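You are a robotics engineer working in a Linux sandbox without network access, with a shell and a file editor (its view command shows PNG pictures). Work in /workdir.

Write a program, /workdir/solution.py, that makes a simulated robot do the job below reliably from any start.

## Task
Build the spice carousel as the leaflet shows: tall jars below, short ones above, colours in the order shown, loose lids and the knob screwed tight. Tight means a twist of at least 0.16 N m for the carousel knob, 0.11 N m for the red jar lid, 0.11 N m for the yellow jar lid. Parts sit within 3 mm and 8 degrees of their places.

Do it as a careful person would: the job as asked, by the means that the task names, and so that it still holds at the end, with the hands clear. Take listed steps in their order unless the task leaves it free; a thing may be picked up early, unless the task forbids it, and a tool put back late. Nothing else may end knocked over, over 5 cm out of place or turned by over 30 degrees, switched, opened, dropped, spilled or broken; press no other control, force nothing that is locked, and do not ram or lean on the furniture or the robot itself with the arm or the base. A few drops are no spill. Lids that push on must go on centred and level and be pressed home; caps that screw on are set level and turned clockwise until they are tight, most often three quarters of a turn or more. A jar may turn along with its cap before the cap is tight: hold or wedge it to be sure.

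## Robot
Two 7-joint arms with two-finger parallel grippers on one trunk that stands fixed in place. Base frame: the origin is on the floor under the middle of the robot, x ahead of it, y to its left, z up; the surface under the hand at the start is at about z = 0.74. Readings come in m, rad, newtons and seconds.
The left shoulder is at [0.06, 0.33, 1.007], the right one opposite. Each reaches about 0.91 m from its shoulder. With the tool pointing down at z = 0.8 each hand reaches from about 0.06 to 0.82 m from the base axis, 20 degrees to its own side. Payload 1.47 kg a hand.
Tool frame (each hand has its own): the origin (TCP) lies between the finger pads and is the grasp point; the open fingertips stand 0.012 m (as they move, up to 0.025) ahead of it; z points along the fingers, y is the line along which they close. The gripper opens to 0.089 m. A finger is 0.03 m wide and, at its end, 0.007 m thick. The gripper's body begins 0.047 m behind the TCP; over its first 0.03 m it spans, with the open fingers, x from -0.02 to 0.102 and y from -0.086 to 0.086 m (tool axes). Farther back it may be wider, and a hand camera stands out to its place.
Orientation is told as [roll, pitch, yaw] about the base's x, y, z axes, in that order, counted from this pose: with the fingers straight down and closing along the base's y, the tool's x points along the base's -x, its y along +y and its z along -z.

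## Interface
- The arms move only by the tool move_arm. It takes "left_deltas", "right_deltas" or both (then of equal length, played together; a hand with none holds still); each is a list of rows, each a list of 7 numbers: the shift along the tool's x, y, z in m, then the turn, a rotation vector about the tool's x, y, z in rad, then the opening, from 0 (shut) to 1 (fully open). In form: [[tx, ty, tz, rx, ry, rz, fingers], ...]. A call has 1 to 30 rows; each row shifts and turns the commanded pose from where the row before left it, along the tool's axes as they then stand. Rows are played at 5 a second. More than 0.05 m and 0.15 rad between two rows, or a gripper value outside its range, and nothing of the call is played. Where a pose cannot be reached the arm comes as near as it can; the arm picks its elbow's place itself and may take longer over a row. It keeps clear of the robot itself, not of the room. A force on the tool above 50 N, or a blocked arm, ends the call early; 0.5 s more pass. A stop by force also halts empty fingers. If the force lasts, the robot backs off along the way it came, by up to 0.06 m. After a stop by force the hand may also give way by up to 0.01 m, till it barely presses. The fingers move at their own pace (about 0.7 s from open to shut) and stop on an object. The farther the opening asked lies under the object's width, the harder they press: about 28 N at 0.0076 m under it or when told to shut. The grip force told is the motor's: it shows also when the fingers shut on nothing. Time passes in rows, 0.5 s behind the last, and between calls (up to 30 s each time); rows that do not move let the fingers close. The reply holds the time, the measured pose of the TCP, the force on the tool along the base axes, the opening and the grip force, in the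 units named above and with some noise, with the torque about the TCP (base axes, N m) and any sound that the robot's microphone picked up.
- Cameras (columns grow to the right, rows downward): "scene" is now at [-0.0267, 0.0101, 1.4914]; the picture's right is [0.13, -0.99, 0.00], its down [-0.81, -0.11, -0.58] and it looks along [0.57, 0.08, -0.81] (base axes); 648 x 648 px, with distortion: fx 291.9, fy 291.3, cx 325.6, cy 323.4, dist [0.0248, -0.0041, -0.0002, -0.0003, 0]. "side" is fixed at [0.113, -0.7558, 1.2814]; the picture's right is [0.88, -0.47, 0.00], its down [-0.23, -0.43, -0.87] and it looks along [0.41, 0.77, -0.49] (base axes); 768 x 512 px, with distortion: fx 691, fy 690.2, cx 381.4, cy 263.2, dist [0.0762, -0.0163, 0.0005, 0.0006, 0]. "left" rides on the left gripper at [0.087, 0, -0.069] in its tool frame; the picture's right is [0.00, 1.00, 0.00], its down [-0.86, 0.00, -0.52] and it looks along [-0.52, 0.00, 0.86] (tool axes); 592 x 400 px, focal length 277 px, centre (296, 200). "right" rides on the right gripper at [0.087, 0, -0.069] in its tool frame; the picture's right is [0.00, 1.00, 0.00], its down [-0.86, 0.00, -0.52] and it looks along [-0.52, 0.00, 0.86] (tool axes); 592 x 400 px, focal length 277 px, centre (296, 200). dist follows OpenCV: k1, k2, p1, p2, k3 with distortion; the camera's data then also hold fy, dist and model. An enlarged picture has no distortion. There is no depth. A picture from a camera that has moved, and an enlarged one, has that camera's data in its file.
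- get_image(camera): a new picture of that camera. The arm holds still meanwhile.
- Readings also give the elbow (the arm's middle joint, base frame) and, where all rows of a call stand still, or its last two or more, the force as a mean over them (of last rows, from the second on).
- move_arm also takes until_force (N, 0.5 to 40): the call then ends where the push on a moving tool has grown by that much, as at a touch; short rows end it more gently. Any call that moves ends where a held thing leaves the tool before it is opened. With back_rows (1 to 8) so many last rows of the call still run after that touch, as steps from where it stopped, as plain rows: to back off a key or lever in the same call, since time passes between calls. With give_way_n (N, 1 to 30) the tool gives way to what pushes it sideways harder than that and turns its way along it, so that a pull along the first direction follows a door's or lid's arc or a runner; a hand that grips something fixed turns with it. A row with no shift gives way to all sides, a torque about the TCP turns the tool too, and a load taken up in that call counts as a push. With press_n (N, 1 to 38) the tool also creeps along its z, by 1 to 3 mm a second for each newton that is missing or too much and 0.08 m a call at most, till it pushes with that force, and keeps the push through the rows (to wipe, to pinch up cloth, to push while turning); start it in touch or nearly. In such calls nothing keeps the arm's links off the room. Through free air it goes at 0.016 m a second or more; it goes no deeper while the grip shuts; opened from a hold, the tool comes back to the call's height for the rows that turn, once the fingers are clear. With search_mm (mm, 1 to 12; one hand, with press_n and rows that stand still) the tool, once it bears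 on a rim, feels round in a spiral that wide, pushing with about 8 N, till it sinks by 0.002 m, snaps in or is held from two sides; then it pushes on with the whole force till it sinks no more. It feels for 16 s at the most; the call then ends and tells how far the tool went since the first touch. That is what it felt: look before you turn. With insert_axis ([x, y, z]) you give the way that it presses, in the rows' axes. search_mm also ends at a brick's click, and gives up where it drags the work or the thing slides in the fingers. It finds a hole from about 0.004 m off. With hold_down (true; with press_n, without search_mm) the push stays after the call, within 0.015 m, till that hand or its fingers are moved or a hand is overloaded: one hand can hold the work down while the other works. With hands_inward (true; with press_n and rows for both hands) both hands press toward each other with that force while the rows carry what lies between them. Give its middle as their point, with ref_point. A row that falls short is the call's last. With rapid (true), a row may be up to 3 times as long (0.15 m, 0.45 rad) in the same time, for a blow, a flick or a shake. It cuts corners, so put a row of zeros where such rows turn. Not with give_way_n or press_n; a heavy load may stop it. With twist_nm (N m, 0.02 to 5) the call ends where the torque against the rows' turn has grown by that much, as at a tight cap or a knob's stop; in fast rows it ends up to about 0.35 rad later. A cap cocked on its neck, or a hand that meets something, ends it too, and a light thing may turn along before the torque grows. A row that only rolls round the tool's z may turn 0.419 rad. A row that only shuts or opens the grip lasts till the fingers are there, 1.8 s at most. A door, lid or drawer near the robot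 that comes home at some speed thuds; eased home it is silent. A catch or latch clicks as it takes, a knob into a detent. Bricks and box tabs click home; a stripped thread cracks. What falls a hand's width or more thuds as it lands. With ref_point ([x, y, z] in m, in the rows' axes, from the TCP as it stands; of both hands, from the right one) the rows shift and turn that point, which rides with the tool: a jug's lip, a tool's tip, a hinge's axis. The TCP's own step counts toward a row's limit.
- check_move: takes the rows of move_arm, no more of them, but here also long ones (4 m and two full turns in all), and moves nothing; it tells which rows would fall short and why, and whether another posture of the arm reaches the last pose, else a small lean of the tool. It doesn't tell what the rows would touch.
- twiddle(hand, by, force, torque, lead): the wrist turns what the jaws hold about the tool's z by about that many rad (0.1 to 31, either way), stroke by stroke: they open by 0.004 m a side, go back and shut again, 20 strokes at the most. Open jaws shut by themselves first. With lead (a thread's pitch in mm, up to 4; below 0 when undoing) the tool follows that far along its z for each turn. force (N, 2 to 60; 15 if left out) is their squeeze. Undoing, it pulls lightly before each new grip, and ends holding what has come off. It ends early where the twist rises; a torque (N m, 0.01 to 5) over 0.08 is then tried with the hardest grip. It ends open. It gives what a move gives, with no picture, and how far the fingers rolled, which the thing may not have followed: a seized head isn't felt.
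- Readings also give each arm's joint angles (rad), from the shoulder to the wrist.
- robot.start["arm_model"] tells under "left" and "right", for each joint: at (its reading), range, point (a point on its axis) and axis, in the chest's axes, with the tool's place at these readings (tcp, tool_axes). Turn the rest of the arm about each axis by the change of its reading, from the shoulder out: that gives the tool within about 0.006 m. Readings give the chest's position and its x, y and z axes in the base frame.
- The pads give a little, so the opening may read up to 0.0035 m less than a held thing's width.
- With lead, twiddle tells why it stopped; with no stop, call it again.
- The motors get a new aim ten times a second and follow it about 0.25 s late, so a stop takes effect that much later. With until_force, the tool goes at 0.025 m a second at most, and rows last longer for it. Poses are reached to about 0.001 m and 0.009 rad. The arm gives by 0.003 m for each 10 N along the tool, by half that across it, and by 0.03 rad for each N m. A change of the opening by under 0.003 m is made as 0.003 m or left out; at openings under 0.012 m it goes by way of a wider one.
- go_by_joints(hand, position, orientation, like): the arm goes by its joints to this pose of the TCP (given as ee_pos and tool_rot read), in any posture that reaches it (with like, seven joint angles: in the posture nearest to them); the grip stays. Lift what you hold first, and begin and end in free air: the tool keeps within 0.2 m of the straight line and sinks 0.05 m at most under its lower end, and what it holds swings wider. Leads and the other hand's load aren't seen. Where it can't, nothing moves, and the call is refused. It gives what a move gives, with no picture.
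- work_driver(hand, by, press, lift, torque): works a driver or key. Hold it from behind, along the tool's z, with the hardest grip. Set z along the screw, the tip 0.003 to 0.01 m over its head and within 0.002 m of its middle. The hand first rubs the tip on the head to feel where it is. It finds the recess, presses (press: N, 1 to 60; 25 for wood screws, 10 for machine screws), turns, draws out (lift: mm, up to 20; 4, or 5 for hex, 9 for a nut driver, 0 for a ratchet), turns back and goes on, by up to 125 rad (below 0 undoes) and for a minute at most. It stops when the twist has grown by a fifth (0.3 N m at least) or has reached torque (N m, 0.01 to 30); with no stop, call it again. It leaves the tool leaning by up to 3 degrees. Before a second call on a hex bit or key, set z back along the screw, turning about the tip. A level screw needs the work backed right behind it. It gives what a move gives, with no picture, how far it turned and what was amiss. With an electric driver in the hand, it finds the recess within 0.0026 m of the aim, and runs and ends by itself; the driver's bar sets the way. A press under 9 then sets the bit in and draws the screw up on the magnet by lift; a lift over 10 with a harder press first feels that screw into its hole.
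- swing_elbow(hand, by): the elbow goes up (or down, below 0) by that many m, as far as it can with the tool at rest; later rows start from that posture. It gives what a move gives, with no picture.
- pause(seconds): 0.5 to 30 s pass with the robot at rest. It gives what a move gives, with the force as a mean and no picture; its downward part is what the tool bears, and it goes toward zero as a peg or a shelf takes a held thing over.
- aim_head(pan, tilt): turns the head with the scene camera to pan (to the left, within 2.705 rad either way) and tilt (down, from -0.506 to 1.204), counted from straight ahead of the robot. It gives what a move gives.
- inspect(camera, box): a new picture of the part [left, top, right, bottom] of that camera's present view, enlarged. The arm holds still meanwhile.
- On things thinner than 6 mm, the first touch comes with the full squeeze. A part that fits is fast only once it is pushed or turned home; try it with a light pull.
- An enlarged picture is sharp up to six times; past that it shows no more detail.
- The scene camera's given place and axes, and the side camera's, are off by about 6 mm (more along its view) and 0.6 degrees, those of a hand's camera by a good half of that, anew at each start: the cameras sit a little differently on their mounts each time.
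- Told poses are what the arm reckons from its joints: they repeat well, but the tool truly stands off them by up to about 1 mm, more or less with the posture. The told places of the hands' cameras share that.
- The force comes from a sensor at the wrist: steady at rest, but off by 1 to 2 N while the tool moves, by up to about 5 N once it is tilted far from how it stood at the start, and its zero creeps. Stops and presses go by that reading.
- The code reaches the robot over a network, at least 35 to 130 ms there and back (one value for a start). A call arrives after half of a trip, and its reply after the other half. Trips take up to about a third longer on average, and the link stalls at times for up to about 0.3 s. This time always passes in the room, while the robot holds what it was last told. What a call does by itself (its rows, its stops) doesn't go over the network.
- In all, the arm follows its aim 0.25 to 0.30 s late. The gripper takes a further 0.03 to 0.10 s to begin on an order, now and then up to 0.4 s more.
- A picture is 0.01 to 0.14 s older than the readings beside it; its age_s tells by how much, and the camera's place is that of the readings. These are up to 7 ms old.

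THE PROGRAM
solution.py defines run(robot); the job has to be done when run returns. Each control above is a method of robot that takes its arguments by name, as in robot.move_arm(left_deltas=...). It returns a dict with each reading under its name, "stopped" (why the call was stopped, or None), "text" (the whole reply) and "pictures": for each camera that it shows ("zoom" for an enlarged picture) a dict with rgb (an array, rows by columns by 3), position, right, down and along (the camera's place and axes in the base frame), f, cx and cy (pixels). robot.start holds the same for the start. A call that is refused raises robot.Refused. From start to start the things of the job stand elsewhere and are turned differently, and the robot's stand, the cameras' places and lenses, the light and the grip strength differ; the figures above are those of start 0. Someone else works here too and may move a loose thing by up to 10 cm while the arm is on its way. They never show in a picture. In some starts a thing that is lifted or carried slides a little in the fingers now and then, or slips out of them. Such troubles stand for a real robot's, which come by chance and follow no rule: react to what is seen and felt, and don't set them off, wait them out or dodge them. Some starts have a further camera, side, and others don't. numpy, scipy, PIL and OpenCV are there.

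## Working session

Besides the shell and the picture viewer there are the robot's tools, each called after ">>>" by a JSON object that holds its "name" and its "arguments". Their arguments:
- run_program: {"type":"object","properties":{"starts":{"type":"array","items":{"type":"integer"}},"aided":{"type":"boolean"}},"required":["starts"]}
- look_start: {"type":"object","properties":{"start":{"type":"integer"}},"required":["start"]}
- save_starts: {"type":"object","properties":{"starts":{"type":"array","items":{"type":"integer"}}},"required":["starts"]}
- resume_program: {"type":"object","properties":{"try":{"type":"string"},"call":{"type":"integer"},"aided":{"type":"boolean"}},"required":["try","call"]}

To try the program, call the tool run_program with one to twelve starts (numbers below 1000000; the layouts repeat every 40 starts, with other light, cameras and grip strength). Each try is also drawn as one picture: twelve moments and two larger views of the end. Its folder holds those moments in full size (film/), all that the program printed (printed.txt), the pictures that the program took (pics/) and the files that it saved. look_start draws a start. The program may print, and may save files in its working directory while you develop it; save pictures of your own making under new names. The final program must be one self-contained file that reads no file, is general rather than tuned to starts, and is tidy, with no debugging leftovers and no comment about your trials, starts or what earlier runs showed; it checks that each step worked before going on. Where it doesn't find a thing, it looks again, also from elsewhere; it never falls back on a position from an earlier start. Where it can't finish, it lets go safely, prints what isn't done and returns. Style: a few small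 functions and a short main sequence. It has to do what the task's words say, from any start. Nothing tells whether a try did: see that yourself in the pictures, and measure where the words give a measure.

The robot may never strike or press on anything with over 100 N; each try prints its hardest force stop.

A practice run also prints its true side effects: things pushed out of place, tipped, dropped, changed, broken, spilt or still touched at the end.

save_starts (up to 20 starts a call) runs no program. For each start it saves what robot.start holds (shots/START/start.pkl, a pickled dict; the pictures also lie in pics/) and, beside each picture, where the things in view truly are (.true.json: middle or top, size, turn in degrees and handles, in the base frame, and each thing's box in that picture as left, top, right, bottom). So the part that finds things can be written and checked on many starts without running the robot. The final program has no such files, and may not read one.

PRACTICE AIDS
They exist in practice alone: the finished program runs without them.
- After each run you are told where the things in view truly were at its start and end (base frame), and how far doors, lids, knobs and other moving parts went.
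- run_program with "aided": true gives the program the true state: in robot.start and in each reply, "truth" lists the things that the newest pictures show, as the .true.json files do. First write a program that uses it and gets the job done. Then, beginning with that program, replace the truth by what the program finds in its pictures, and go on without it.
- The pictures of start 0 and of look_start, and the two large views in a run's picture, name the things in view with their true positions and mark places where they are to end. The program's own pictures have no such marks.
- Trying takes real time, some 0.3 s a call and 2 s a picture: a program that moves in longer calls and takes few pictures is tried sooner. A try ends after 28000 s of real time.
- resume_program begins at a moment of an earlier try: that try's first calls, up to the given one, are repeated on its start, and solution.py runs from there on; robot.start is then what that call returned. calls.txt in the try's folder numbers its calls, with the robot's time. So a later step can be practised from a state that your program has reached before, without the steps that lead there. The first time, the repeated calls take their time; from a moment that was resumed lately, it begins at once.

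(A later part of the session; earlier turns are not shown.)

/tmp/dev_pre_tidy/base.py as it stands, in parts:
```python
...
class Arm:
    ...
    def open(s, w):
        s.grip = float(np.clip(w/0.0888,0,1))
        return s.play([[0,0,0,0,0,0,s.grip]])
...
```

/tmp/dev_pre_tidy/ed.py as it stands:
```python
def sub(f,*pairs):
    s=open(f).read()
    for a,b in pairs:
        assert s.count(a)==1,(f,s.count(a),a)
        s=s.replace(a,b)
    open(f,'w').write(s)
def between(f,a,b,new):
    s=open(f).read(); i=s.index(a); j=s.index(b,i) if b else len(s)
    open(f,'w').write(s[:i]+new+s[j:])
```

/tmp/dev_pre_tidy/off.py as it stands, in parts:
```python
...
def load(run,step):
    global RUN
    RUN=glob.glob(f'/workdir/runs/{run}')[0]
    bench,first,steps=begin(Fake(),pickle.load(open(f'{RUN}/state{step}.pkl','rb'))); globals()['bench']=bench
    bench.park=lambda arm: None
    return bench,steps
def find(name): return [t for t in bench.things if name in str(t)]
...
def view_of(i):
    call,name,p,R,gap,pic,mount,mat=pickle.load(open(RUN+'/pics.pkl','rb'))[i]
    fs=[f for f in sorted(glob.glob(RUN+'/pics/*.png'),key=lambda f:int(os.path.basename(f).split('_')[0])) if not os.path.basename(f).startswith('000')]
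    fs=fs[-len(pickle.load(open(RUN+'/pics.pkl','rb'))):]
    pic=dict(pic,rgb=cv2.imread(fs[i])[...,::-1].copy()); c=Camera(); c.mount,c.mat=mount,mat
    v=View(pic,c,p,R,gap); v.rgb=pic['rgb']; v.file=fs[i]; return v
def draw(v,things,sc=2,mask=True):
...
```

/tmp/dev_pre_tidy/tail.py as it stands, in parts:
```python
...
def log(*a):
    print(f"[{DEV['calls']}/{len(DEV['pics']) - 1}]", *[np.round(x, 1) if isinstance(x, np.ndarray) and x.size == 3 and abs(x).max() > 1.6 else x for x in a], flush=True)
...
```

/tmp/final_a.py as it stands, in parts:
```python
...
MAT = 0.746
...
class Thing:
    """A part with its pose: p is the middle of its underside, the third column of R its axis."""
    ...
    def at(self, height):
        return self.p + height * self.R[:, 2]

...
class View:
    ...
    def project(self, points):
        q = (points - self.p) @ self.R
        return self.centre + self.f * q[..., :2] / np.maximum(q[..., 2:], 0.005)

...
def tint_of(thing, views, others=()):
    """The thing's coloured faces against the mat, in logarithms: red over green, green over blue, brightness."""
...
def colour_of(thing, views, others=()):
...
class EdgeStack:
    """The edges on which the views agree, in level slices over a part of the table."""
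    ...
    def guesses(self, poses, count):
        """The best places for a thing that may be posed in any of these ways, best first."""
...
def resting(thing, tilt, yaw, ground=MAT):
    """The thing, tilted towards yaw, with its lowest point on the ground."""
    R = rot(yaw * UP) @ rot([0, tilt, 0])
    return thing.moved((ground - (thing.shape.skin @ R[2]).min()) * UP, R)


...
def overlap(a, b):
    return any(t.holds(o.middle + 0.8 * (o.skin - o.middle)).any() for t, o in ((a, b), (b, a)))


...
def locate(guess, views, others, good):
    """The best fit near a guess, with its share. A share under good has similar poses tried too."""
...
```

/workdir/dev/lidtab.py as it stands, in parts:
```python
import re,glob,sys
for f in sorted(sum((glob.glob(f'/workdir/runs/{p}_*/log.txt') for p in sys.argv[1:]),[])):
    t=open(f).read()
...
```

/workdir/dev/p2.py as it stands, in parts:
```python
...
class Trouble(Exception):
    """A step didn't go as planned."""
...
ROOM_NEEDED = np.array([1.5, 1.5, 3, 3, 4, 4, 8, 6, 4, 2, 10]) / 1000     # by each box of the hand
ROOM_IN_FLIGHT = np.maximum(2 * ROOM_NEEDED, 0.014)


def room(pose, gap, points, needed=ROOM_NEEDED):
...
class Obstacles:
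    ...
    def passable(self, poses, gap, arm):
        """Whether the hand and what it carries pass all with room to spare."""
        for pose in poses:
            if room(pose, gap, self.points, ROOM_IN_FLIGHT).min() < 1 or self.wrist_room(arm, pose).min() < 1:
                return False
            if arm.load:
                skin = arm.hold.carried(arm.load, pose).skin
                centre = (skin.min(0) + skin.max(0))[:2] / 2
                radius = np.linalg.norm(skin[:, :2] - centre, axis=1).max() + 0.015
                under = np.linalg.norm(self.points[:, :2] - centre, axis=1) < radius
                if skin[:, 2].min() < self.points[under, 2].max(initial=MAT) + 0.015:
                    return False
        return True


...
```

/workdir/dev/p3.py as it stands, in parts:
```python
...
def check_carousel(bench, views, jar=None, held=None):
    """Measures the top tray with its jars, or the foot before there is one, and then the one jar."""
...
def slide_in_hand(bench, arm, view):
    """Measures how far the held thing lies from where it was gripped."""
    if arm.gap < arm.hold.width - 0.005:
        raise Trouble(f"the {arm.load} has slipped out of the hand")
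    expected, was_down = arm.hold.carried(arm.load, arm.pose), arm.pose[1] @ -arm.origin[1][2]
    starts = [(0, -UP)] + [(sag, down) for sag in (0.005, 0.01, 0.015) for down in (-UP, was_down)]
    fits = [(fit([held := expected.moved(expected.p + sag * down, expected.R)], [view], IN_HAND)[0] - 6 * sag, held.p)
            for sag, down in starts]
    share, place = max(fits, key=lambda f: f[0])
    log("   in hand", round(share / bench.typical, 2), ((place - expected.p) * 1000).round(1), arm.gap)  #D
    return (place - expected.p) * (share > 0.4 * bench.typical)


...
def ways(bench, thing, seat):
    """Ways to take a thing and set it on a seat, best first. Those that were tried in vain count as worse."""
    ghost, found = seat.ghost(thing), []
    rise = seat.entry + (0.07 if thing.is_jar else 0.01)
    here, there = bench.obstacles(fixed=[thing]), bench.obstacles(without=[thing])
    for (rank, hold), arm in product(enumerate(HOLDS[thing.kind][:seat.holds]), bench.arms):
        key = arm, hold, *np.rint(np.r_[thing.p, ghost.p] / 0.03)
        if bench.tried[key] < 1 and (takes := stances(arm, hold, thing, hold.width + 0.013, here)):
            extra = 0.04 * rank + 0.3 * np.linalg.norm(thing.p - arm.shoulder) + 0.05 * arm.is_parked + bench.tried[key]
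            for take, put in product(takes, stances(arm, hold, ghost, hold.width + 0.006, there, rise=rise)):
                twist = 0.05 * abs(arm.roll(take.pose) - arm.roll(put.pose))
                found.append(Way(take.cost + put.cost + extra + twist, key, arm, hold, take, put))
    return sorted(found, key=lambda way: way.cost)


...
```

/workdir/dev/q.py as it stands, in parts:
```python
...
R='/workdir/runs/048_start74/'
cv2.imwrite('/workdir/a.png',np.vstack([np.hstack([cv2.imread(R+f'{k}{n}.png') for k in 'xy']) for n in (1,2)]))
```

```bash
cd /workdir/runs; grep -h "take white sleeve" 0{38,39,40,43,44,46,62,64}_*/log.txt | grep -c "hold 0"; grep "take white sleeve" 0{38,39,40,43,44,46,62,64}_*/log.txt | grep -v "hold 0" | cut -c1-130; cd ../dev; cat > sl.py <<'EOF'
exec(open('off.py').read())
ims=[]
for run,i in [('046_start113',None),('062_start123',None),('064_start128',None),('043_start63',None),('064_start141',None),('064_start142',None)]:
    RUN=f'/workdir/runs/{run}'; L=open(RUN+'/log.txt').read().split('\n')
    k=[n for n,l in enumerate(L) if 'take white sleeve' in l][-1]; l=[x for x in L[k:] if 'in hand' in x][0]; i=int(l.split(']')[0].split('/')[1])
    v=view_of(i); im=cv2.resize(v.rgb[200:370,230:370,::-1],None,fx=2.4,fy=2.4,interpolation=cv2.INTER_CUBIC); cv2.putText(im,run+L[k][L[k].find('hold')-1:][:7],(3,14),0,.5,(0,255,255)); ims.append(im)
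for n in (572,):
    im=cv2.imread(f'/workdir/runs/063_start128/pics/{n}_right.png'); ims.append(cv2.resize(im[200:370,230:370],None,fx=2.4,fy=2.4,interpolation=cv2.INTER_CUBIC))
ims.append(ims[0]*0)
cv2.imwrite('/workdir/a.png',np.vstack([np.hstack(ims[:4]),np.hstack(ims[4:])]))
EOF
python3 sl.py
```

```text
10
038_start20/log.txt:[556/74] take white sleeve [ 0.5253 -0.0104  0.781 ] right hold 1 head 0.52 0.52 cost 0.0 0.0
038_start21/log.txt:[583/89] take white sleeve [0.4069 0.0326 0.781 ] left hold 1 head -0.79 -0.52 cost 0.0 0.0
038_start22/log.txt:[536/83] take white sleeve [ 0.3752 -0.1351  0.781 ] right hold 1 head 0.52 0.52 cost 0.0 0.0
038_start23/log.txt:[623/91] take white sleeve [ 0.6419 -0.2398  0.781 ] right hold 1 head 0.26 0.52 cost 0.0 0.0
038_start23/log.txt:[635/93] take white sleeve [ 0.6417 -0.2399  0.781 ] left hold 1 head -0.79 -0.26 cost 0.0 0.0
038_start25/log.txt:[623/89] take white sleeve [ 0.5188 -0.1442  0.781 ] right hold 1 head 0.26 0.26 cost 0.0 0.0
038_start26/log.txt:[565/85] take white sleeve [ 0.6269 -0.3525  0.781 ] right hold 1 head -0.0 0.26 cost 0.0 0.0
038_start28/log.txt:[591/76] take white sleeve [0.6252 0.0918 0.781 ] left hold 1 head -0.52 -0.52 cost 0.0 0.0
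038_start28/log.txt:[627/90] take white sleeve [0.6251 0.0914 0.781 ] left hold 1 head -0.52 -0.52 cost 0.0 0.0
038_start30/log.txt:[577/76] take white sleeve [0.7032 0.237  0.781 ] left hold 1 head -0.0 -0.26 cost 0.0 0.0
038_start32/log.txt:[505/70] take white sleeve [ 0.537  -0.0922  0.781 ] right hold 1 head 0.52 0.52 cost 0.0 0.0
038_start35/log.txt:[588/87] take white sleeve [ 0.6041 -0.1463  0.781 ] right hold 1 head 0.26 0.26 cost 0.0 0.0
038_start37/log.txt:[772/133] take white sleeve [ 0.5351 -0.0781  0.781 ] right hold 1 head 0.52 0.52 cost 0.0 0.0
038_start38/log.txt:[552/83] take white sleeve [0.6188 0.1452 0.781 ] left hold 1 head -0.26 -0.52 cost 0.0 0.0
039_start1/log.txt:[550/65] take white sleeve [ 0.5499 -0.1221  0.781 ] right hold 1 head 0.26 0.26 cost 0.0 0.0
039_start13/log.txt:[635/84] take white sleeve [ 0.592  -0.1377  0.781 ] right hold 1 head 0.26 0.26 cost 0.0 0.0
039_start14/log.txt:[601/80] take white sleeve [ 0.5581 -0.2766  0.781 ] right hold 1 head -0.0 0.52 cost 0.0 0.0
039_start2/log.txt:[538/64] take white sleeve [0.5939 0.083  0.781 ] right hold 1 head 0.52 0.26 cost 0.0 0.0
039_start27/log.txt:[541/62] take white sleeve [ 0.6192 -0.0337  0.781 ] right hold 1 head 0.52 0.52 cost 0.0 0.0
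039_start29/log.txt:[1398/355] take white sleeve [ 0.711  -0.3422  0.781 ] right hold 1 head 0.0 0.52 cost 0.0 0.0
039_start31/log.txt:[638/87] take white sleeve [ 0.556 -0.312  0.781] right hold 1 head -0.0 0.52 cost 0.0 0.0
039_start33/log.txt:[630/76] take white sleeve [0.4358 0.0224 0.781 ] right hold 1 head 0.79 0.52 cost 0.0 0.0
039_start34/log.txt:[584/72] take white sleeve [ 0.5102 -0.0364  0.781 ] right hold 1 head 0.52 0.52 cost 0.0 0.0
039_start4/log.txt:[595/80] take white sleeve [ 0.5562 -0.0836  0.781 ] right hold 1 head 0.52 0.52 cost 0.0 0.0
039_start9/log.txt:[555/64] take white sleeve [ 0.5988 -0.2307  0.781 ] right hold 1 head 0.26 0.52 cost 0.0 0.0
040_start39/log.txt:[548/62] take white sleeve [0.594  0.0563 0.781 ] right hold 1 head 0.52 0.52 cost 0.0 0.0
040_start40/log.txt:[524/62] take white sleeve [ 0.489  -0.1704  0.781 ] right hold 1 head 0.26 0.52 cost 0.0 0.0
040_start43/log.txt:[647/89] take white sleeve [0.5959 0.1838 0.781 ] left hold 1 head -0.26 -0.52 cost 0.0 0.0
040_start45/log.txt:[648/84] take white sleeve [0.5678 0.2384 0.781 ] left hold 1 head -0.26 -0.52 cost 0.0 0.0
040_start46/log.txt:[603/81] take white sleeve [ 0.4924 -0.1112  0.781 ] right hold 1 head 0.52 0.52 cost 0.0 0.0
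040_start47/log.txt:[572/66] take white sleeve [0.5235 0.0126 0.781 ] right hold 1 head 0.52 0.52 cost 0.0 0.0
040_start48/log.txt:[670/94] take white sleeve [0.5322 0.0316 0.781 ] right hold 1 head 0.79 0.52 cost 0.0 0.0
040_start50/log.txt:[587/67] take white sleeve [ 0.6235 -0.0227  0.781 ] right hold 1 head 0.52 0.52 cost 0.0 0.0
040_start51/log.txt:[596/79] take white sleeve [ 0.5131 -0.079   0.781 ] right hold 1 head 0.52 0.52 cost 0.0 0.0
040_start52/log.txt:[588/77] take white sleeve [0.4369 0.1628 0.781 ] left hold 1 head -0.26 -0.26 cost 0.0 0.0
040_start55/log.txt:[580/67] take white sleeve [ 0.6296 -0.2647  0.781 ] right hold 1 head 0.0 0.52 cost 0.0 0.0
040_start56/log.txt:[500/60] take white sleeve [0.5011 0.161  0.781 ] left hold 1 head -0.26 -0.52 cost 0.0 0.0
043_start49/log.txt:[610/84] take white sleeve [ 0.5985 -0.231   0.781 ] right hold 1 head 0.26 0.52 cost 0.0 0.0
043_start57/log.txt:[554/76] take white sleeve [0.4501 0.184  0.781 ] left hold 1 head -0.26 -0.26 cost 0.0 0.0
043_start58/log.txt:[584/82] take white sleeve [ 0.5552 -0.2647  0.781 ] right hold 1 head 0.0 0.26 cost 0.0 0.0
043_start63/log.txt:[589/69] take white sleeve [ 0.6426 -0.2395  0.781 ] right hold 1 head 0.26 0.52 cost 0.0 0.0
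043_start63/log.txt:[601/71] take white sleeve [ 0.6423 -0.2386  0.781 ] left hold 1 head -0.79 -0.26 cost 0.0 0.0
043_start64/log.txt:[626/78] take white sleeve [ 0.8287 -0.0814  0.781 ] right hold 1 head 0.26 0.52 cost 0.0 0.0
043_start65/log.txt:[531/66] take white sleeve [ 0.5191 -0.1441  0.781 ] right hold 1 head 0.26 0.26 cost 0.0 0.0
043_start69/log.txt:[626/78] take white sleeve [ 0.7109 -0.3414  0.781 ] right hold 1 head 0.0 0.52 cost 0.0 0.0
043_start74/log.txt:[571/72] take white sleeve [ 0.5094 -0.0357  0.781 ] right hold 1 head 0.52 0.52 cost 0.0 0.0
043_start76/log.txt:[638/89] take white sleeve [ 0.4639 -0.2515  0.781 ] right hold 1 head 0.26 0.52 cost 0.0 0.0
043_start91/log.txt:[610/95] take white sleeve [ 0.5139 -0.0784  0.781 ] right hold 1 head 0.52 0.52 cost 0.0 0.0
043_start95/log.txt:[554/77] take white sleeve [ 0.6289 -0.2644  0.781 ] right hold 1 head 0.26 0.52 cost 0.0 0.0
044_start100/log.txt:[709/124] take white sleeve [ 0.5255 -0.0108  0.781 ] right hold 1 head 0.52 0.52 cost 0.0 0.0
044_start101/log.txt:[525/64] take white sleeve [0.4065 0.0338 0.781 ] right hold 1 head 0.79 0.52 cost 0.0 0.0
044_start102/log.txt:[587/92] take white sleeve [ 0.3758 -0.135   0.781 ] right hold 1 head 0.52 0.52 cost 0.0 0.0
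044_start104/log.txt:[571/74] take white sleeve [ 0.829  -0.0823  0.781 ] right hold 1 head 0.26 0.52 cost 0.0 0.0
044_start105/log.txt:[507/64] take white sleeve [ 0.518  -0.1439  0.781 ] right hold 1 head 0.26 0.26 cost 0.0 0.0
044_start106/log.txt:[542/66] take white sleeve [ 0.6272 -0.352   0.781 ] right hold 1 head 0.0 0.26 cost 0.0 0.0
044_start107/log.txt:[639/93] take white sleeve [ 0.6191 -0.0335  0.781 ] right hold 1 head 0.52 0.52 cost 0.0 0.0
044_start108/log.txt:[518/60] take white sleeve [0.624  0.0913 0.781 ] right hold 1 head 0.79 0.52 cost 0.0 0.0
044_start108/log.txt:[530/62] take white sleeve [0.6241 0.0909 0.781 ] left hold 1 head -0.52 -0.52 cost 0.0 0.0
044_start109/log.txt:[642/89] take white sleeve [ 0.7105 -0.3419  0.781 ] right hold 1 head 0.0 0.52 cost 0.0 0.0
044_start110/log.txt:[626/98] take white sleeve [0.7042 0.2371 0.781 ] left hold 1 head 0.0 -0.26 cost 0.0 0.0
044_start59/log.txt:[589/82] take white sleeve [0.6726 0.1494 0.781 ] right hold 1 head 0.52 0.26 cost 0.0 0.0
046_start101/log.txt:[544/84] take white sleeve [0.4068 0.0333 0.781 ] right hold 1 head 0.79 0.52 cost 0.0 0.0
046_start103/log.txt:[604/81] take white sleeve [ 0.6411 -0.2398  0.781 ] right hold 1 head 0.26 0.52 cost 0.0 0.0
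046_start103/log.txt:[617/83] take white sleeve [ 0.6413 -0.2396  0.781 ] left hold 1 head -0.79 -0.26 cost 0.0 0.0
046_start107/log.txt:[618/80] take white sleeve [ 0.6189 -0.0335  0.781 ] right hold 1 head 0.52 0.52 cost 0.0 0.0
046_start111/log.txt:[588/74] take white sleeve [ 0.5561 -0.3116  0.781 ] right hold 1 head 0.0 0.52 cost 0.0 0.0
046_start112/log.txt:[476/58] take white sleeve [ 0.537  -0.0918  0.781 ] right hold 1 head 0.52 0.52 cost 0.0 0.0
046_start113/log.txt:[659/92] take white sleeve [0.4363 0.0236 0.781 ] right hold 1 head 0.79 0.52 cost 0.0 0.0
046_start114/log.txt:[638/89] take white sleeve [ 0.5096 -0.0362  0.781 ] right hold 1 head 0.52 0.52 cost 0.0 0.0
046_start115/log.txt:[603/84] take white sleeve [ 0.6041 -0.146   0.781 ] right hold 1 head 0.26 0.26 cost 0.0 0.0
046_start116/log.txt:[613/83] take white sleeve [ 0.4635 -0.25    0.781 ] right hold 1 head 0.26 0.52 cost 0.0 0.0
046_start117/log.txt:[516/74] take white sleeve [ 0.5353 -0.0785  0.781 ] right hold 1 head 0.52 0.52 cost 0.0 0.0
046_start50/log.txt:[584/82] take white sleeve [ 0.6236 -0.0225  0.781 ] right hold 1 head 0.52 0.52 cost 0.0 0.0
046_start74/log.txt:[567/72] take white sleeve [ 0.5092 -0.0355  0.781 ] right hold 1 head 0.52 0.52 cost 0.0 0.0
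062_start101/log.txt:[511/72] take white sleeve [0.4063 0.0337 0.781 ] right hold 1 head 0.79 0.52 cost 0.0 0.0
062_start118/log.txt:[556/80] take white sleeve [0.6189 0.1448 0.781 ] right hold 1 head 0.79 0.52 cost 0.0 0.0
062_start119/log.txt:[562/70] take white sleeve [0.5937 0.0564 0.781 ] right hold 1 head 0.52 0.52 cost 0.0 0.0
062_start120/log.txt:[493/62] take white sleeve [ 0.4893 -0.1707  0.781 ] right hold 1 head 0.26 0.52 cost 0.0 0.0
062_start121/log.txt:[484/62] take white sleeve [ 0.5498 -0.1223  0.781 ] right hold 1 head 0.26 0.26 cost 0.0 0.0
062_start122/log.txt:[512/62] take white sleeve [0.5942 0.0836 0.781 ] right hold 1 head 0.52 0.26 cost 0.0 0.0
062_start123/log.txt:[532/69] take white sleeve [0.5967 0.1844 0.781 ] left hold 1 head -0.26 -0.52 cost 0.0 0.0
062_start124/log.txt:[594/83] take white sleeve [ 0.556  -0.0838  0.781 ] right hold 1 head 0.52 0.52 cost 0.0 0.0
062_start125/log.txt:[584/83] take white sleeve [0.5677 0.2383 0.781 ] left hold 1 head -0.26 -0.52 cost 0.0 0.0
062_start126/log.txt:[614/94] take white sleeve [ 0.4933 -0.1102  0.781 ] right hold 1 head 0.52 0.52 cost 0.0 0.0
062_start127/log.txt:[696/105] take white sleeve [0.5243 0.0123 0.781 ] right hold 1 head 0.52 0.52 cost 0.0 0.0
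062_start74/log.txt:[734/109] take white sleeve [ 0.5102 -0.0348  0.781 ] right hold 1 head 0.52 0.52 cost 0.0 0.0
064_start128/log.txt:[512/64] take white sleeve [0.5318 0.0313 0.781 ] right hold 1 head 0.79 0.52 cost 0.0 0.0
064_start129/log.txt:[567/76] take white sleeve [ 0.5984 -0.2308  0.781 ] right hold 1 head 0.26 0.52 cost 0.0 0.0
064_start132/log.txt:[785/126] take white sleeve [0.4372 0.1627 0.781 ] left hold 1 head -0.26 -0.26 cost 0.0 0.0
064_start140/log.txt:[540/66] take white sleeve [ 0.5253 -0.0106  0.781 ] right hold 1 head 0.52 0.52 cost 0.0 0.0
064_start141/log.txt:[484/60] take white sleeve [0.4088 0.0319 0.781 ] right hold 1 head 0.79 0.52 cost 0.0 0.0
064_start142/log.txt:[515/64] take white sleeve [ 0.3761 -0.1346  0.781 ] right hold 1 head 0.52 0.52 cost 0.0 0.0
064_start143/log.txt:[535/64] take white sleeve [ 0.6408 -0.2394  0.781 ] right hold 1 head 0.26 0.52 cost 0.0 0.0
064_start143/log.txt:[547/66] take white sleeve [ 0.6411 -0.2381  0.781 ] left hold 1 head -0.79 -0.26 cost 0.0 0.0
064_start144/log.txt:[653/100] take white sleeve [ 0.8292 -0.082   0.781 ] right hold 1 head 0.26 0.52 cost 0.0 0.0
064_start145/log.txt:[508/64] take white sleeve [ 0.5188 -0.1442  0.781 ] right hold 1 head 0.26 0.26 cost 0.0 0.0
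064_start146/log.txt:[578/79] take white sleeve [ 0.627  -0.3516  0.781 ] right hold 1 head 0.0 0.26 cost 0.0 0.0
064_start147/log.txt:[529/64] take white sleeve [ 0.6188 -0.0333  0.781 ] right hold 1 head 0.52 0.52 cost 0.0 0.0
064_start148/log.txt:[618/83] take white sleeve [0.6257 0.0925 0.781 ] right hold 1 head 0.79 0.52 cost 0.0 0.0
064_start148/log.txt:[630/85] take white sleeve [0.6257 0.0917 0.781 ] left hold 1 head -0.52 -0.52 cost 0.0 0.0
```

View /workdir/a.png

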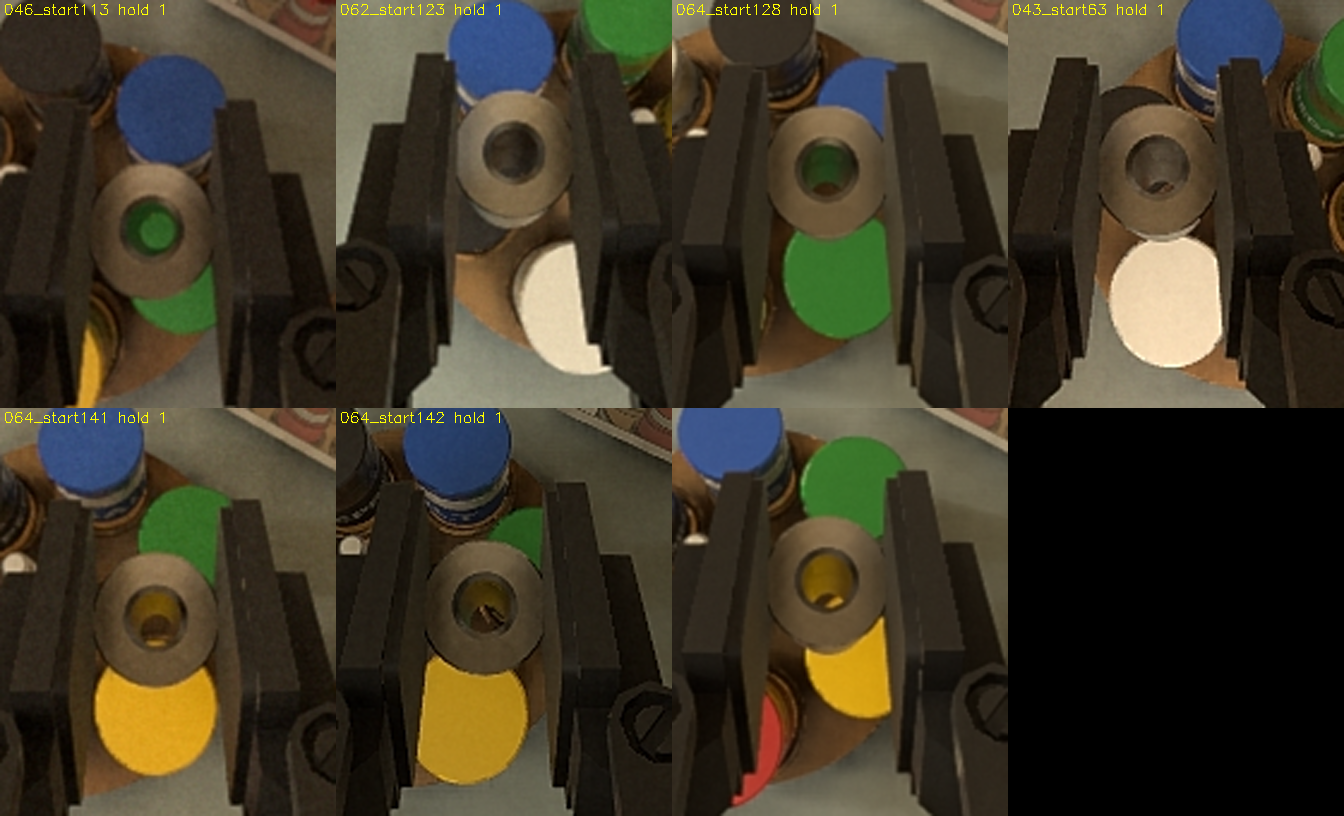

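```bash
cd /workdir/dev; cat > e30.py <<'EOF'
from ed import *
sub('p2.py',("""self.points[under, 2].max(initial=MAT) + 0.015:""","""self.points[under, 2].max(initial=MAT - SLIDE + 0.015) + SLIDE:"""),
("""ROOM_IN_FLIGHT = np.maximum(2 * ROOM_NEEDED, 0.014)
""","""ROOM_IN_FLIGHT = np.maximum(2 * ROOM_NEEDED, 0.014)
SLIDE = 0.032                                                             # under a load, which may slide in the fingers
"""))
sub('p3.py',("""    rise = seat.entry + (0.07 if thing.is_jar else 0.01)
""","""    rise = seat.entry + (0.085 if thing.is_jar else 0.025)
"""),
("""    return (place - expected.p) * (share > 0.4 * bench.typical)
""","""    if share < 0.35 * bench.typical:
        raise Trouble(f"the {arm.load} has turned in the hand")
    return place - expected.p
"""))
EOF
python3 e30.py; cat > d1.py <<'EOF'
exec(open('off.py').read())
bench,steps=load('064_start147',20)
views=[view_of(i) for i in range(86,100)]
tray=bench.top; jar=[j for j in tray.riders if j.colour=='black'][0]; tray.riders.remove(jar); bench.built.remove(jar)
check_carousel(bench,views[-2:])
known=[t for t in bench.things if t is not jar and 'blue short' not in str(t)]
for vs in (views,views[-2:]):
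    t0=time.time(); stack=EdgeStack(vs)
    poses=[resting(Thing('short'),tilt,yaw,tray.p[2]+h) for yaw in np.arange(24)*np.pi/12 for tilt,h in ((1.57,0.012),(1.2,0.007),(0.4,0.005))]
    G=[g for g in stack.guesses(poses,300) if np.linalg.norm((g.middle-tray.p)[:2])<0.09][:8]
    for g in G:
        sh,f=locate(g,vs,known,0.9*bench.typical)
        print(g.middle,round(g.tilt,2),colour_of(g,vs,known),[str(t) for t in known if overlap(g,t)],'->',round(sh/bench.typical,2),f.middle,f.R[:,2].round(2),colour_of(f,vs,known),[str(t) for t in known if overlap(f,t)])
    print(time.time()-t0)
EOF
python3 d1.py
```

```text
[687/-1]    refit wood tray 0.61 [-0.3 -0.5] -0.8 [ 0.7833 -0.0179  0.872 ] [-0.014  0.016] -0.69
[ 0.78   -0.0725  0.91  ] 0.4 white ['wood tray', 'white short jar'] -> 0.59 [ 0.7809 -0.073   0.9042] [-0.37 -0.02  0.93] white ['wood tray', 'white short jar']
[ 0.7675 -0.07    0.91  ] 0.4 white ['wood tray', 'white short jar'] -> 0.51 [ 0.7708 -0.0718  0.9057] [ 0.19 -0.12  0.97] white ['wood tray', 'white short jar']
[ 0.81   -0.0025  0.9084] 1.2 wood ['wood foot', 'wood tray'] -> 0.54 [ 0.8135 -0.0025  0.9037] [-0.9  -0.01  0.43] wood ['wood foot', 'wood tray']
[0.8025 0.0425 0.91  ] 0.4 green ['wood tray', 'green short jar'] -> 0.94 [0.8007 0.0422 0.9039] [-0.25 -0.16  0.95] green ['wood tray', 'green short jar']
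[0.79 0.04 0.91] 0.4 green ['wood tray', 'green short jar'] -> 0.45 [0.7898 0.0385 0.9088] [0.3  0.01 0.95] green ['wood tray', 'green short jar']
[ 0.7525 -0.08    0.9084] 1.2 white ['white short jar'] -> 0.34 [ 0.7539 -0.0777  0.9027] [0.86 0.23 0.46] white ['wood tray', 'white short jar']
[ 0.835  -0.07    0.9084] 1.2 white ['wood tray', 'red open short jar'] -> 0.38 [ 0.8386 -0.0698  0.908 ] [-0.1  -0.91  0.41] white ['wood tray', 'red open short jar']
[ 0.7525 -0.06    0.9084] 1.2 wood ['wood tray', 'white short jar'] -> 0.39 [ 0.7507 -0.0591  0.9083] [ 0.81 -0.51  0.27] wood ['wood tray', 'white short jar']
4.893234729766846
[ 0.78   -0.0775  0.91  ] 0.4 white ['wood tray', 'white short jar'] -> 0.95 [ 0.7805 -0.0784  0.9072] [-0.38  0.24  0.89] white ['wood tray', 'white short jar']
[ 0.7675 -0.07    0.91  ] 0.4 white ['wood tray', 'white short jar'] -> 0.73 [ 0.7691 -0.0712  0.9079] [ 0.14 -0.09  0.99] white ['wood tray', 'white short jar']
[ 0.81   -0.0025  0.9084] 1.2 wood ['wood foot', 'wood tray'] -> 0.55 [ 0.8134 -0.0025  0.9037] [-0.9  -0.01  0.43] wood ['wood foot', 'wood tray']
[0.8025 0.0425 0.91  ] 0.4 green ['wood tray', 'green short jar'] -> 0.91 [0.8015 0.0427 0.9038] [-0.28 -0.18  0.94] green ['wood tray', 'green short jar']
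[0.79   0.0375 0.91  ] 0.4 green ['wood tray', 'green short jar'] -> 0.66 [0.7916 0.0374 0.9071] [0.17 0.05 0.98] green ['wood tray', 'green short jar']
[ 0.725  -0.05    0.9084] 1.2 wood ['wood tray'] -> 0.43 [ 0.7258 -0.0506  0.9063] [-0.14 -0.9   0.42] wood ['wood tray']
[ 0.795  -0.0375  0.9084] 1.2 wood ['wood foot', 'wood tray', 'red open short jar'] -> 0.43 [ 0.7927 -0.0379  0.9128] [ 0.77 -0.5   0.39] wood ['wood foot', 'wood tray', 'red open short jar']
[ 0.7275 -0.035   0.9084] 1.2 wood ['wood tray'] -> 0.45 [ 0.7272 -0.0345  0.9084] [-0.03  0.91  0.42] wood ['wood tray']
3.1867501735687256
```

```bash
cd /workdir/dev; cat > d2.py <<'EOF'
exec(open('off.py').read())
bench,steps=load('064_start147',20)
views=[view_of(i) for i in range(86,100)]
tray=bench.top; jar=[j for j in tray.riders if j.colour=='black'][0]; tray.riders.remove(jar); bench.built.remove(jar)
check_carousel(bench,views[-2:])
known=[t for t in bench.things if t is not jar and 'blue short' not in str(t)]
vs=views[-2:]
for vs in (views,views[-2:]):
    t0=time.time(); stack=EdgeStack(vs)
    poses=[resting(Thing('short'),tilt,yaw,tray.p[2]+h) for yaw in np.arange(24)*np.pi/12 for tilt,h in ((1.57,0.012),(1.2,0.007),(0.4,0.005))]
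    G=[g for g in stack.guesses(poses,1000) if np.linalg.norm((g.middle-tray.p)[:2])<0.09 and not any(overlap(g,t) for t in known if t.is_jar)][:8]
    for g in G:
        sh,f=locate(g,vs,known,0.9*bench.typical)
        print(g.middle,g.R[:,2].round(2),colour_of(g,vs,known),'->',round(sh/bench.typical,2),f.middle,f.R[:,2].round(2),colour_of(f,vs,known),tint_of(f,vs,known).round(2))
ims=[]
for v in vs:
    u=v.project(tray.at(0.03)).astype(int); im=draw(v,[tray],4,False); ims.append(im[max(u[1]-100,0)*4:max(u[1]-100,0)*4+800,(u[0]-100)*4:(u[0]+100)*4])
cv2.imwrite('/workdir/a.png',np.hstack(ims))
EOF
python3 d2.py
```

```text
[687/-1]    refit wood tray 0.61 [-0.3 -0.5] -0.8 [ 0.7833 -0.0179  0.872 ] [-0.014  0.016] -0.69
[ 0.81   -0.0025  0.9084] [-0.93  0.    0.36] wood -> 0.54 [ 0.8135 -0.0025  0.9037] [-0.9  -0.01  0.43] wood [ 0.26  0.4  -0.46]
[ 0.7225 -0.0475  0.9084] [-0.   -0.93  0.36] wood -> 0.4 [ 0.7251 -0.0485  0.904 ] [-0.04 -0.94  0.35] wood [ 0.26  0.36 -0.43]
[ 0.72   -0.0575  0.9055] [-0.26 -0.97  0.  ] wood -> 0.37 [ 0.7213 -0.057   0.9018] [-0.23 -0.97 -0.02] wood [ 0.25  0.33 -0.29]
[ 0.72   -0.0275  0.9084] [0.   0.93 0.36] wood -> 0.37 [ 0.7212 -0.0285  0.908 ] [-0.04  0.94  0.35] wood [ 0.26  0.36 -0.46]
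[ 0.7225 -0.0375  0.9084] [0.   0.93 0.36] wood -> 0.4 [ 0.7243 -0.036   0.906 ] [-0.06  0.91  0.42] wood [ 0.26  0.36 -0.49]
[ 0.865  -0.0175  0.9084] [-0.24 -0.9   0.36] white -> 0.36 [ 0.8657 -0.0218  0.9056] [-0.31 -0.86  0.41] white [-0.01 -0.05  0.26]
[0.7325 0.0125 0.9084] [-0.   -0.93  0.36] black -> 0.38 [0.7352 0.0096 0.9076] [-0.05 -0.89  0.45] black [ 0.07  0.04 -0.74]
[0.835  0.015  0.9084] [0.47 0.81 0.36] wood -> 0.33 [0.8381 0.0141 0.9026] [0.45 0.81 0.38] wood [ 0.25  0.38 -0.27]
[ 0.81   -0.0025  0.9084] [-0.93  0.    0.36] wood -> 0.55 [ 0.8134 -0.0025  0.9037] [-0.9  -0.01  0.43] wood [ 0.27  0.4  -0.45]
[ 0.725  -0.05    0.9084] [-0.24 -0.9   0.36] wood -> 0.43 [ 0.7258 -0.0506  0.9063] [-0.14 -0.9   0.42] wood [ 0.27  0.38 -0.54]
[ 0.7275 -0.035   0.9084] [0.   0.93 0.36] wood -> 0.45 [ 0.7272 -0.0345  0.9084] [-0.03  0.91  0.42] wood [ 0.27  0.38 -0.58]
[ 0.7275 -0.0175  0.9084] [0.24 0.9  0.36] wood -> 0.46 [ 0.7307 -0.0181  0.9042] [0.2  0.93 0.31] wood [ 0.26  0.35 -0.59]
[0.735  0.01   0.9055] [0. 1. 0.] black -> 0.43 [0.7366 0.0106 0.9022] [-0.02  1.   -0.03] black [ 0.05  0.01 -0.77]
[ 0.865  -0.0175  0.9084] [-0.24 -0.9   0.36] white -> 0.36 [ 0.8657 -0.0218  0.9056] [-0.31 -0.86  0.41] white [-0.01 -0.05  0.26]
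[ 0.775  -0.01    0.9055] [0. 1. 0.] wood -> 0.46 [ 0.7736 -0.0131  0.91  ] [ 0.2   0.95 -0.22] wood [ 0.26  0.36 -0.68]
[0.835  0.015  0.9084] [0.47 0.81 0.36] wood -> 0.33 [0.8381 0.0141 0.9026] [0.45 0.81 0.38] wood [ 0.25  0.38 -0.27]
```

View /workdir/a.png

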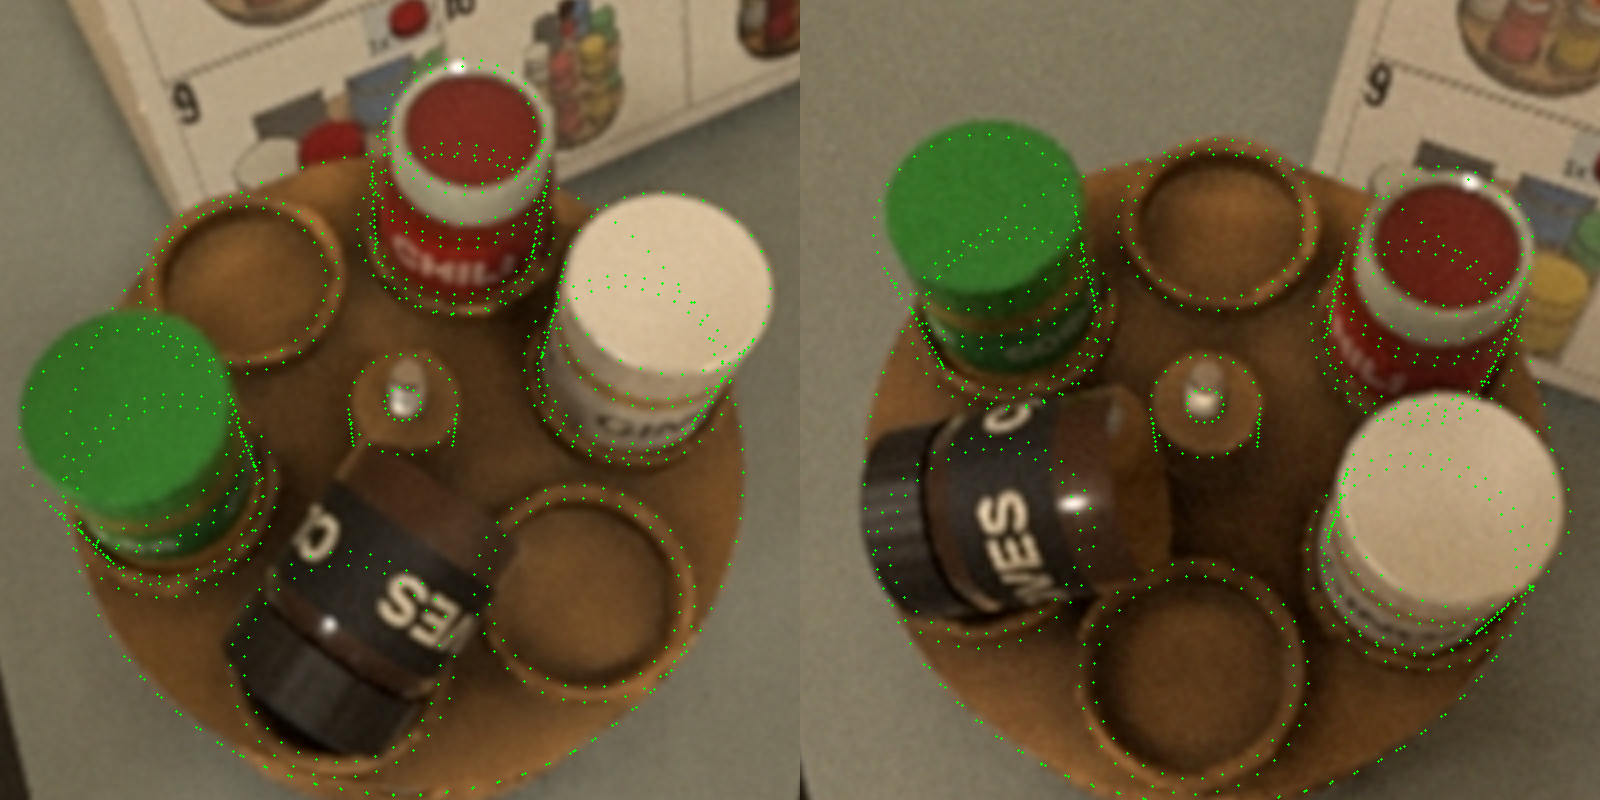

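```bash
cd /workdir/dev; cat mk.sh; ls; wc -l p*.py
```

```text
#!/bin/bash
# mk.sh dev [tail] | final
cd /workdir/dev
if [ "$1" = final ]; then
  for f in p1.py p2.py p3.py p4.py; do grep -v '#D$' $f; [ $f != p4.py ] && printf '\n\n'; done > ../solution.py
else
  for f in p1.py p2.py p3.py p4.py tail.py $2; do cat $f; printf '\n\n'; done > ../solution.py
fi
python3 -m py_compile ../solution.py && wc -l ../solution.py; rm -rf ../__pycache__
a.png
b.png
ba.py
base.py
cov.py
d1.py
d2.py
e1.py
e10.py
e13.py
e14.py
e15.py
e16.py
e17.py
e18.py
e19.py
e2.py
e20.py
e21.py
e22.py
e23.py
e24.py
e25.py
e26.py
e27.py
e28.py
e29.py
e3.py
e30.py
e4.py
e5.py
e6.py
e7.py
e8.py
e9.py
ed.py
ef.py
exp.py
f1.py
f2.py
f3.py
hm.py
j.py
k.py
k2.py
last.sh
lay0.pkl
lay13.pkl
lay14.pkl
lay24.pkl
lay29.pkl
lay3.pkl
lay31.pkl
lay33.pkl
lay34.pkl
lay36.pkl
lay4.pkl
leaf0.pkl
leaf13.pkl
leaf14.pkl
leaf24.pkl
leaf29.pkl
leaf3.pkl
leaf31.pkl
leaf33.pkl
leaf34.pkl
leaf36.pkl
leaf4.pkl
lg.sh
lib.py
lidtab.py
lint.py
m.py
m0.png
m1.png
m2.png
m3.png
mk.sh
mkexp.sh
mont.py
mount0.pkl
mount13.pkl
mount14.pkl
mount24.pkl
mount29.pkl
mount3.pkl
mount33.pkl
mount34.pkl
mount36.pkl
o1.txt
o2.txt
off.py
p1.py
p2.py
p3.py
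p4.py
q.py
res.sh
resume_tail.py
s1.py
sl.py
st1.py
st2.py
st3.py
sum.sh
t.py
t1.py
t2.py
t3.py
tail.py
v.py
x.py
x0.npy
x1.py
xh.py
  474 p1.py
  423 p2.py
  468 p3.py
  415 p4.py
 1780 total
```

```bash
cd /workdir/dev; ./mk.sh dev; cat e30.py; cat sum.sh
```

```text
1859 ../solution.py
from ed import *
sub('p2.py',("""self.points[under, 2].max(initial=MAT) + 0.015:""","""self.points[under, 2].max(initial=MAT - SLIDE + 0.015) + SLIDE:"""),
("""ROOM_IN_FLIGHT = np.maximum(2 * ROOM_NEEDED, 0.014)
""","""ROOM_IN_FLIGHT = np.maximum(2 * ROOM_NEEDED, 0.014)
SLIDE = 0.032                                                             # under a load, which may slide in the fingers
"""))
sub('p3.py',("""    rise = seat.entry + (0.07 if thing.is_jar else 0.01)
""","""    rise = seat.entry + (0.085 if thing.is_jar else 0.025)
"""),
("""    return (place - expected.p) * (share > 0.4 * bench.typical)
""","""    if share < 0.35 * bench.typical:
        raise Trouble(f"the {arm.load} has turned in the hand")
    return place - expected.p
"""))
#!/bin/bash
cd /workdir; for r in runs/$1_*; do echo "${r#runs/}: $(grep 'tight after' $r/log.txt | awk '{print $NF}' | tr '\n' ' ') | $(grep ' rim ' $r/log.txt | awk '{print $3,$4}' | tr '\n' ' ')"; grep -n "^Trouble" $r/log.txt | sed 's/the commanded pose.*//; s/the [a-z]* arm was stopped: stopped//' | cut -c1-110; done
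```

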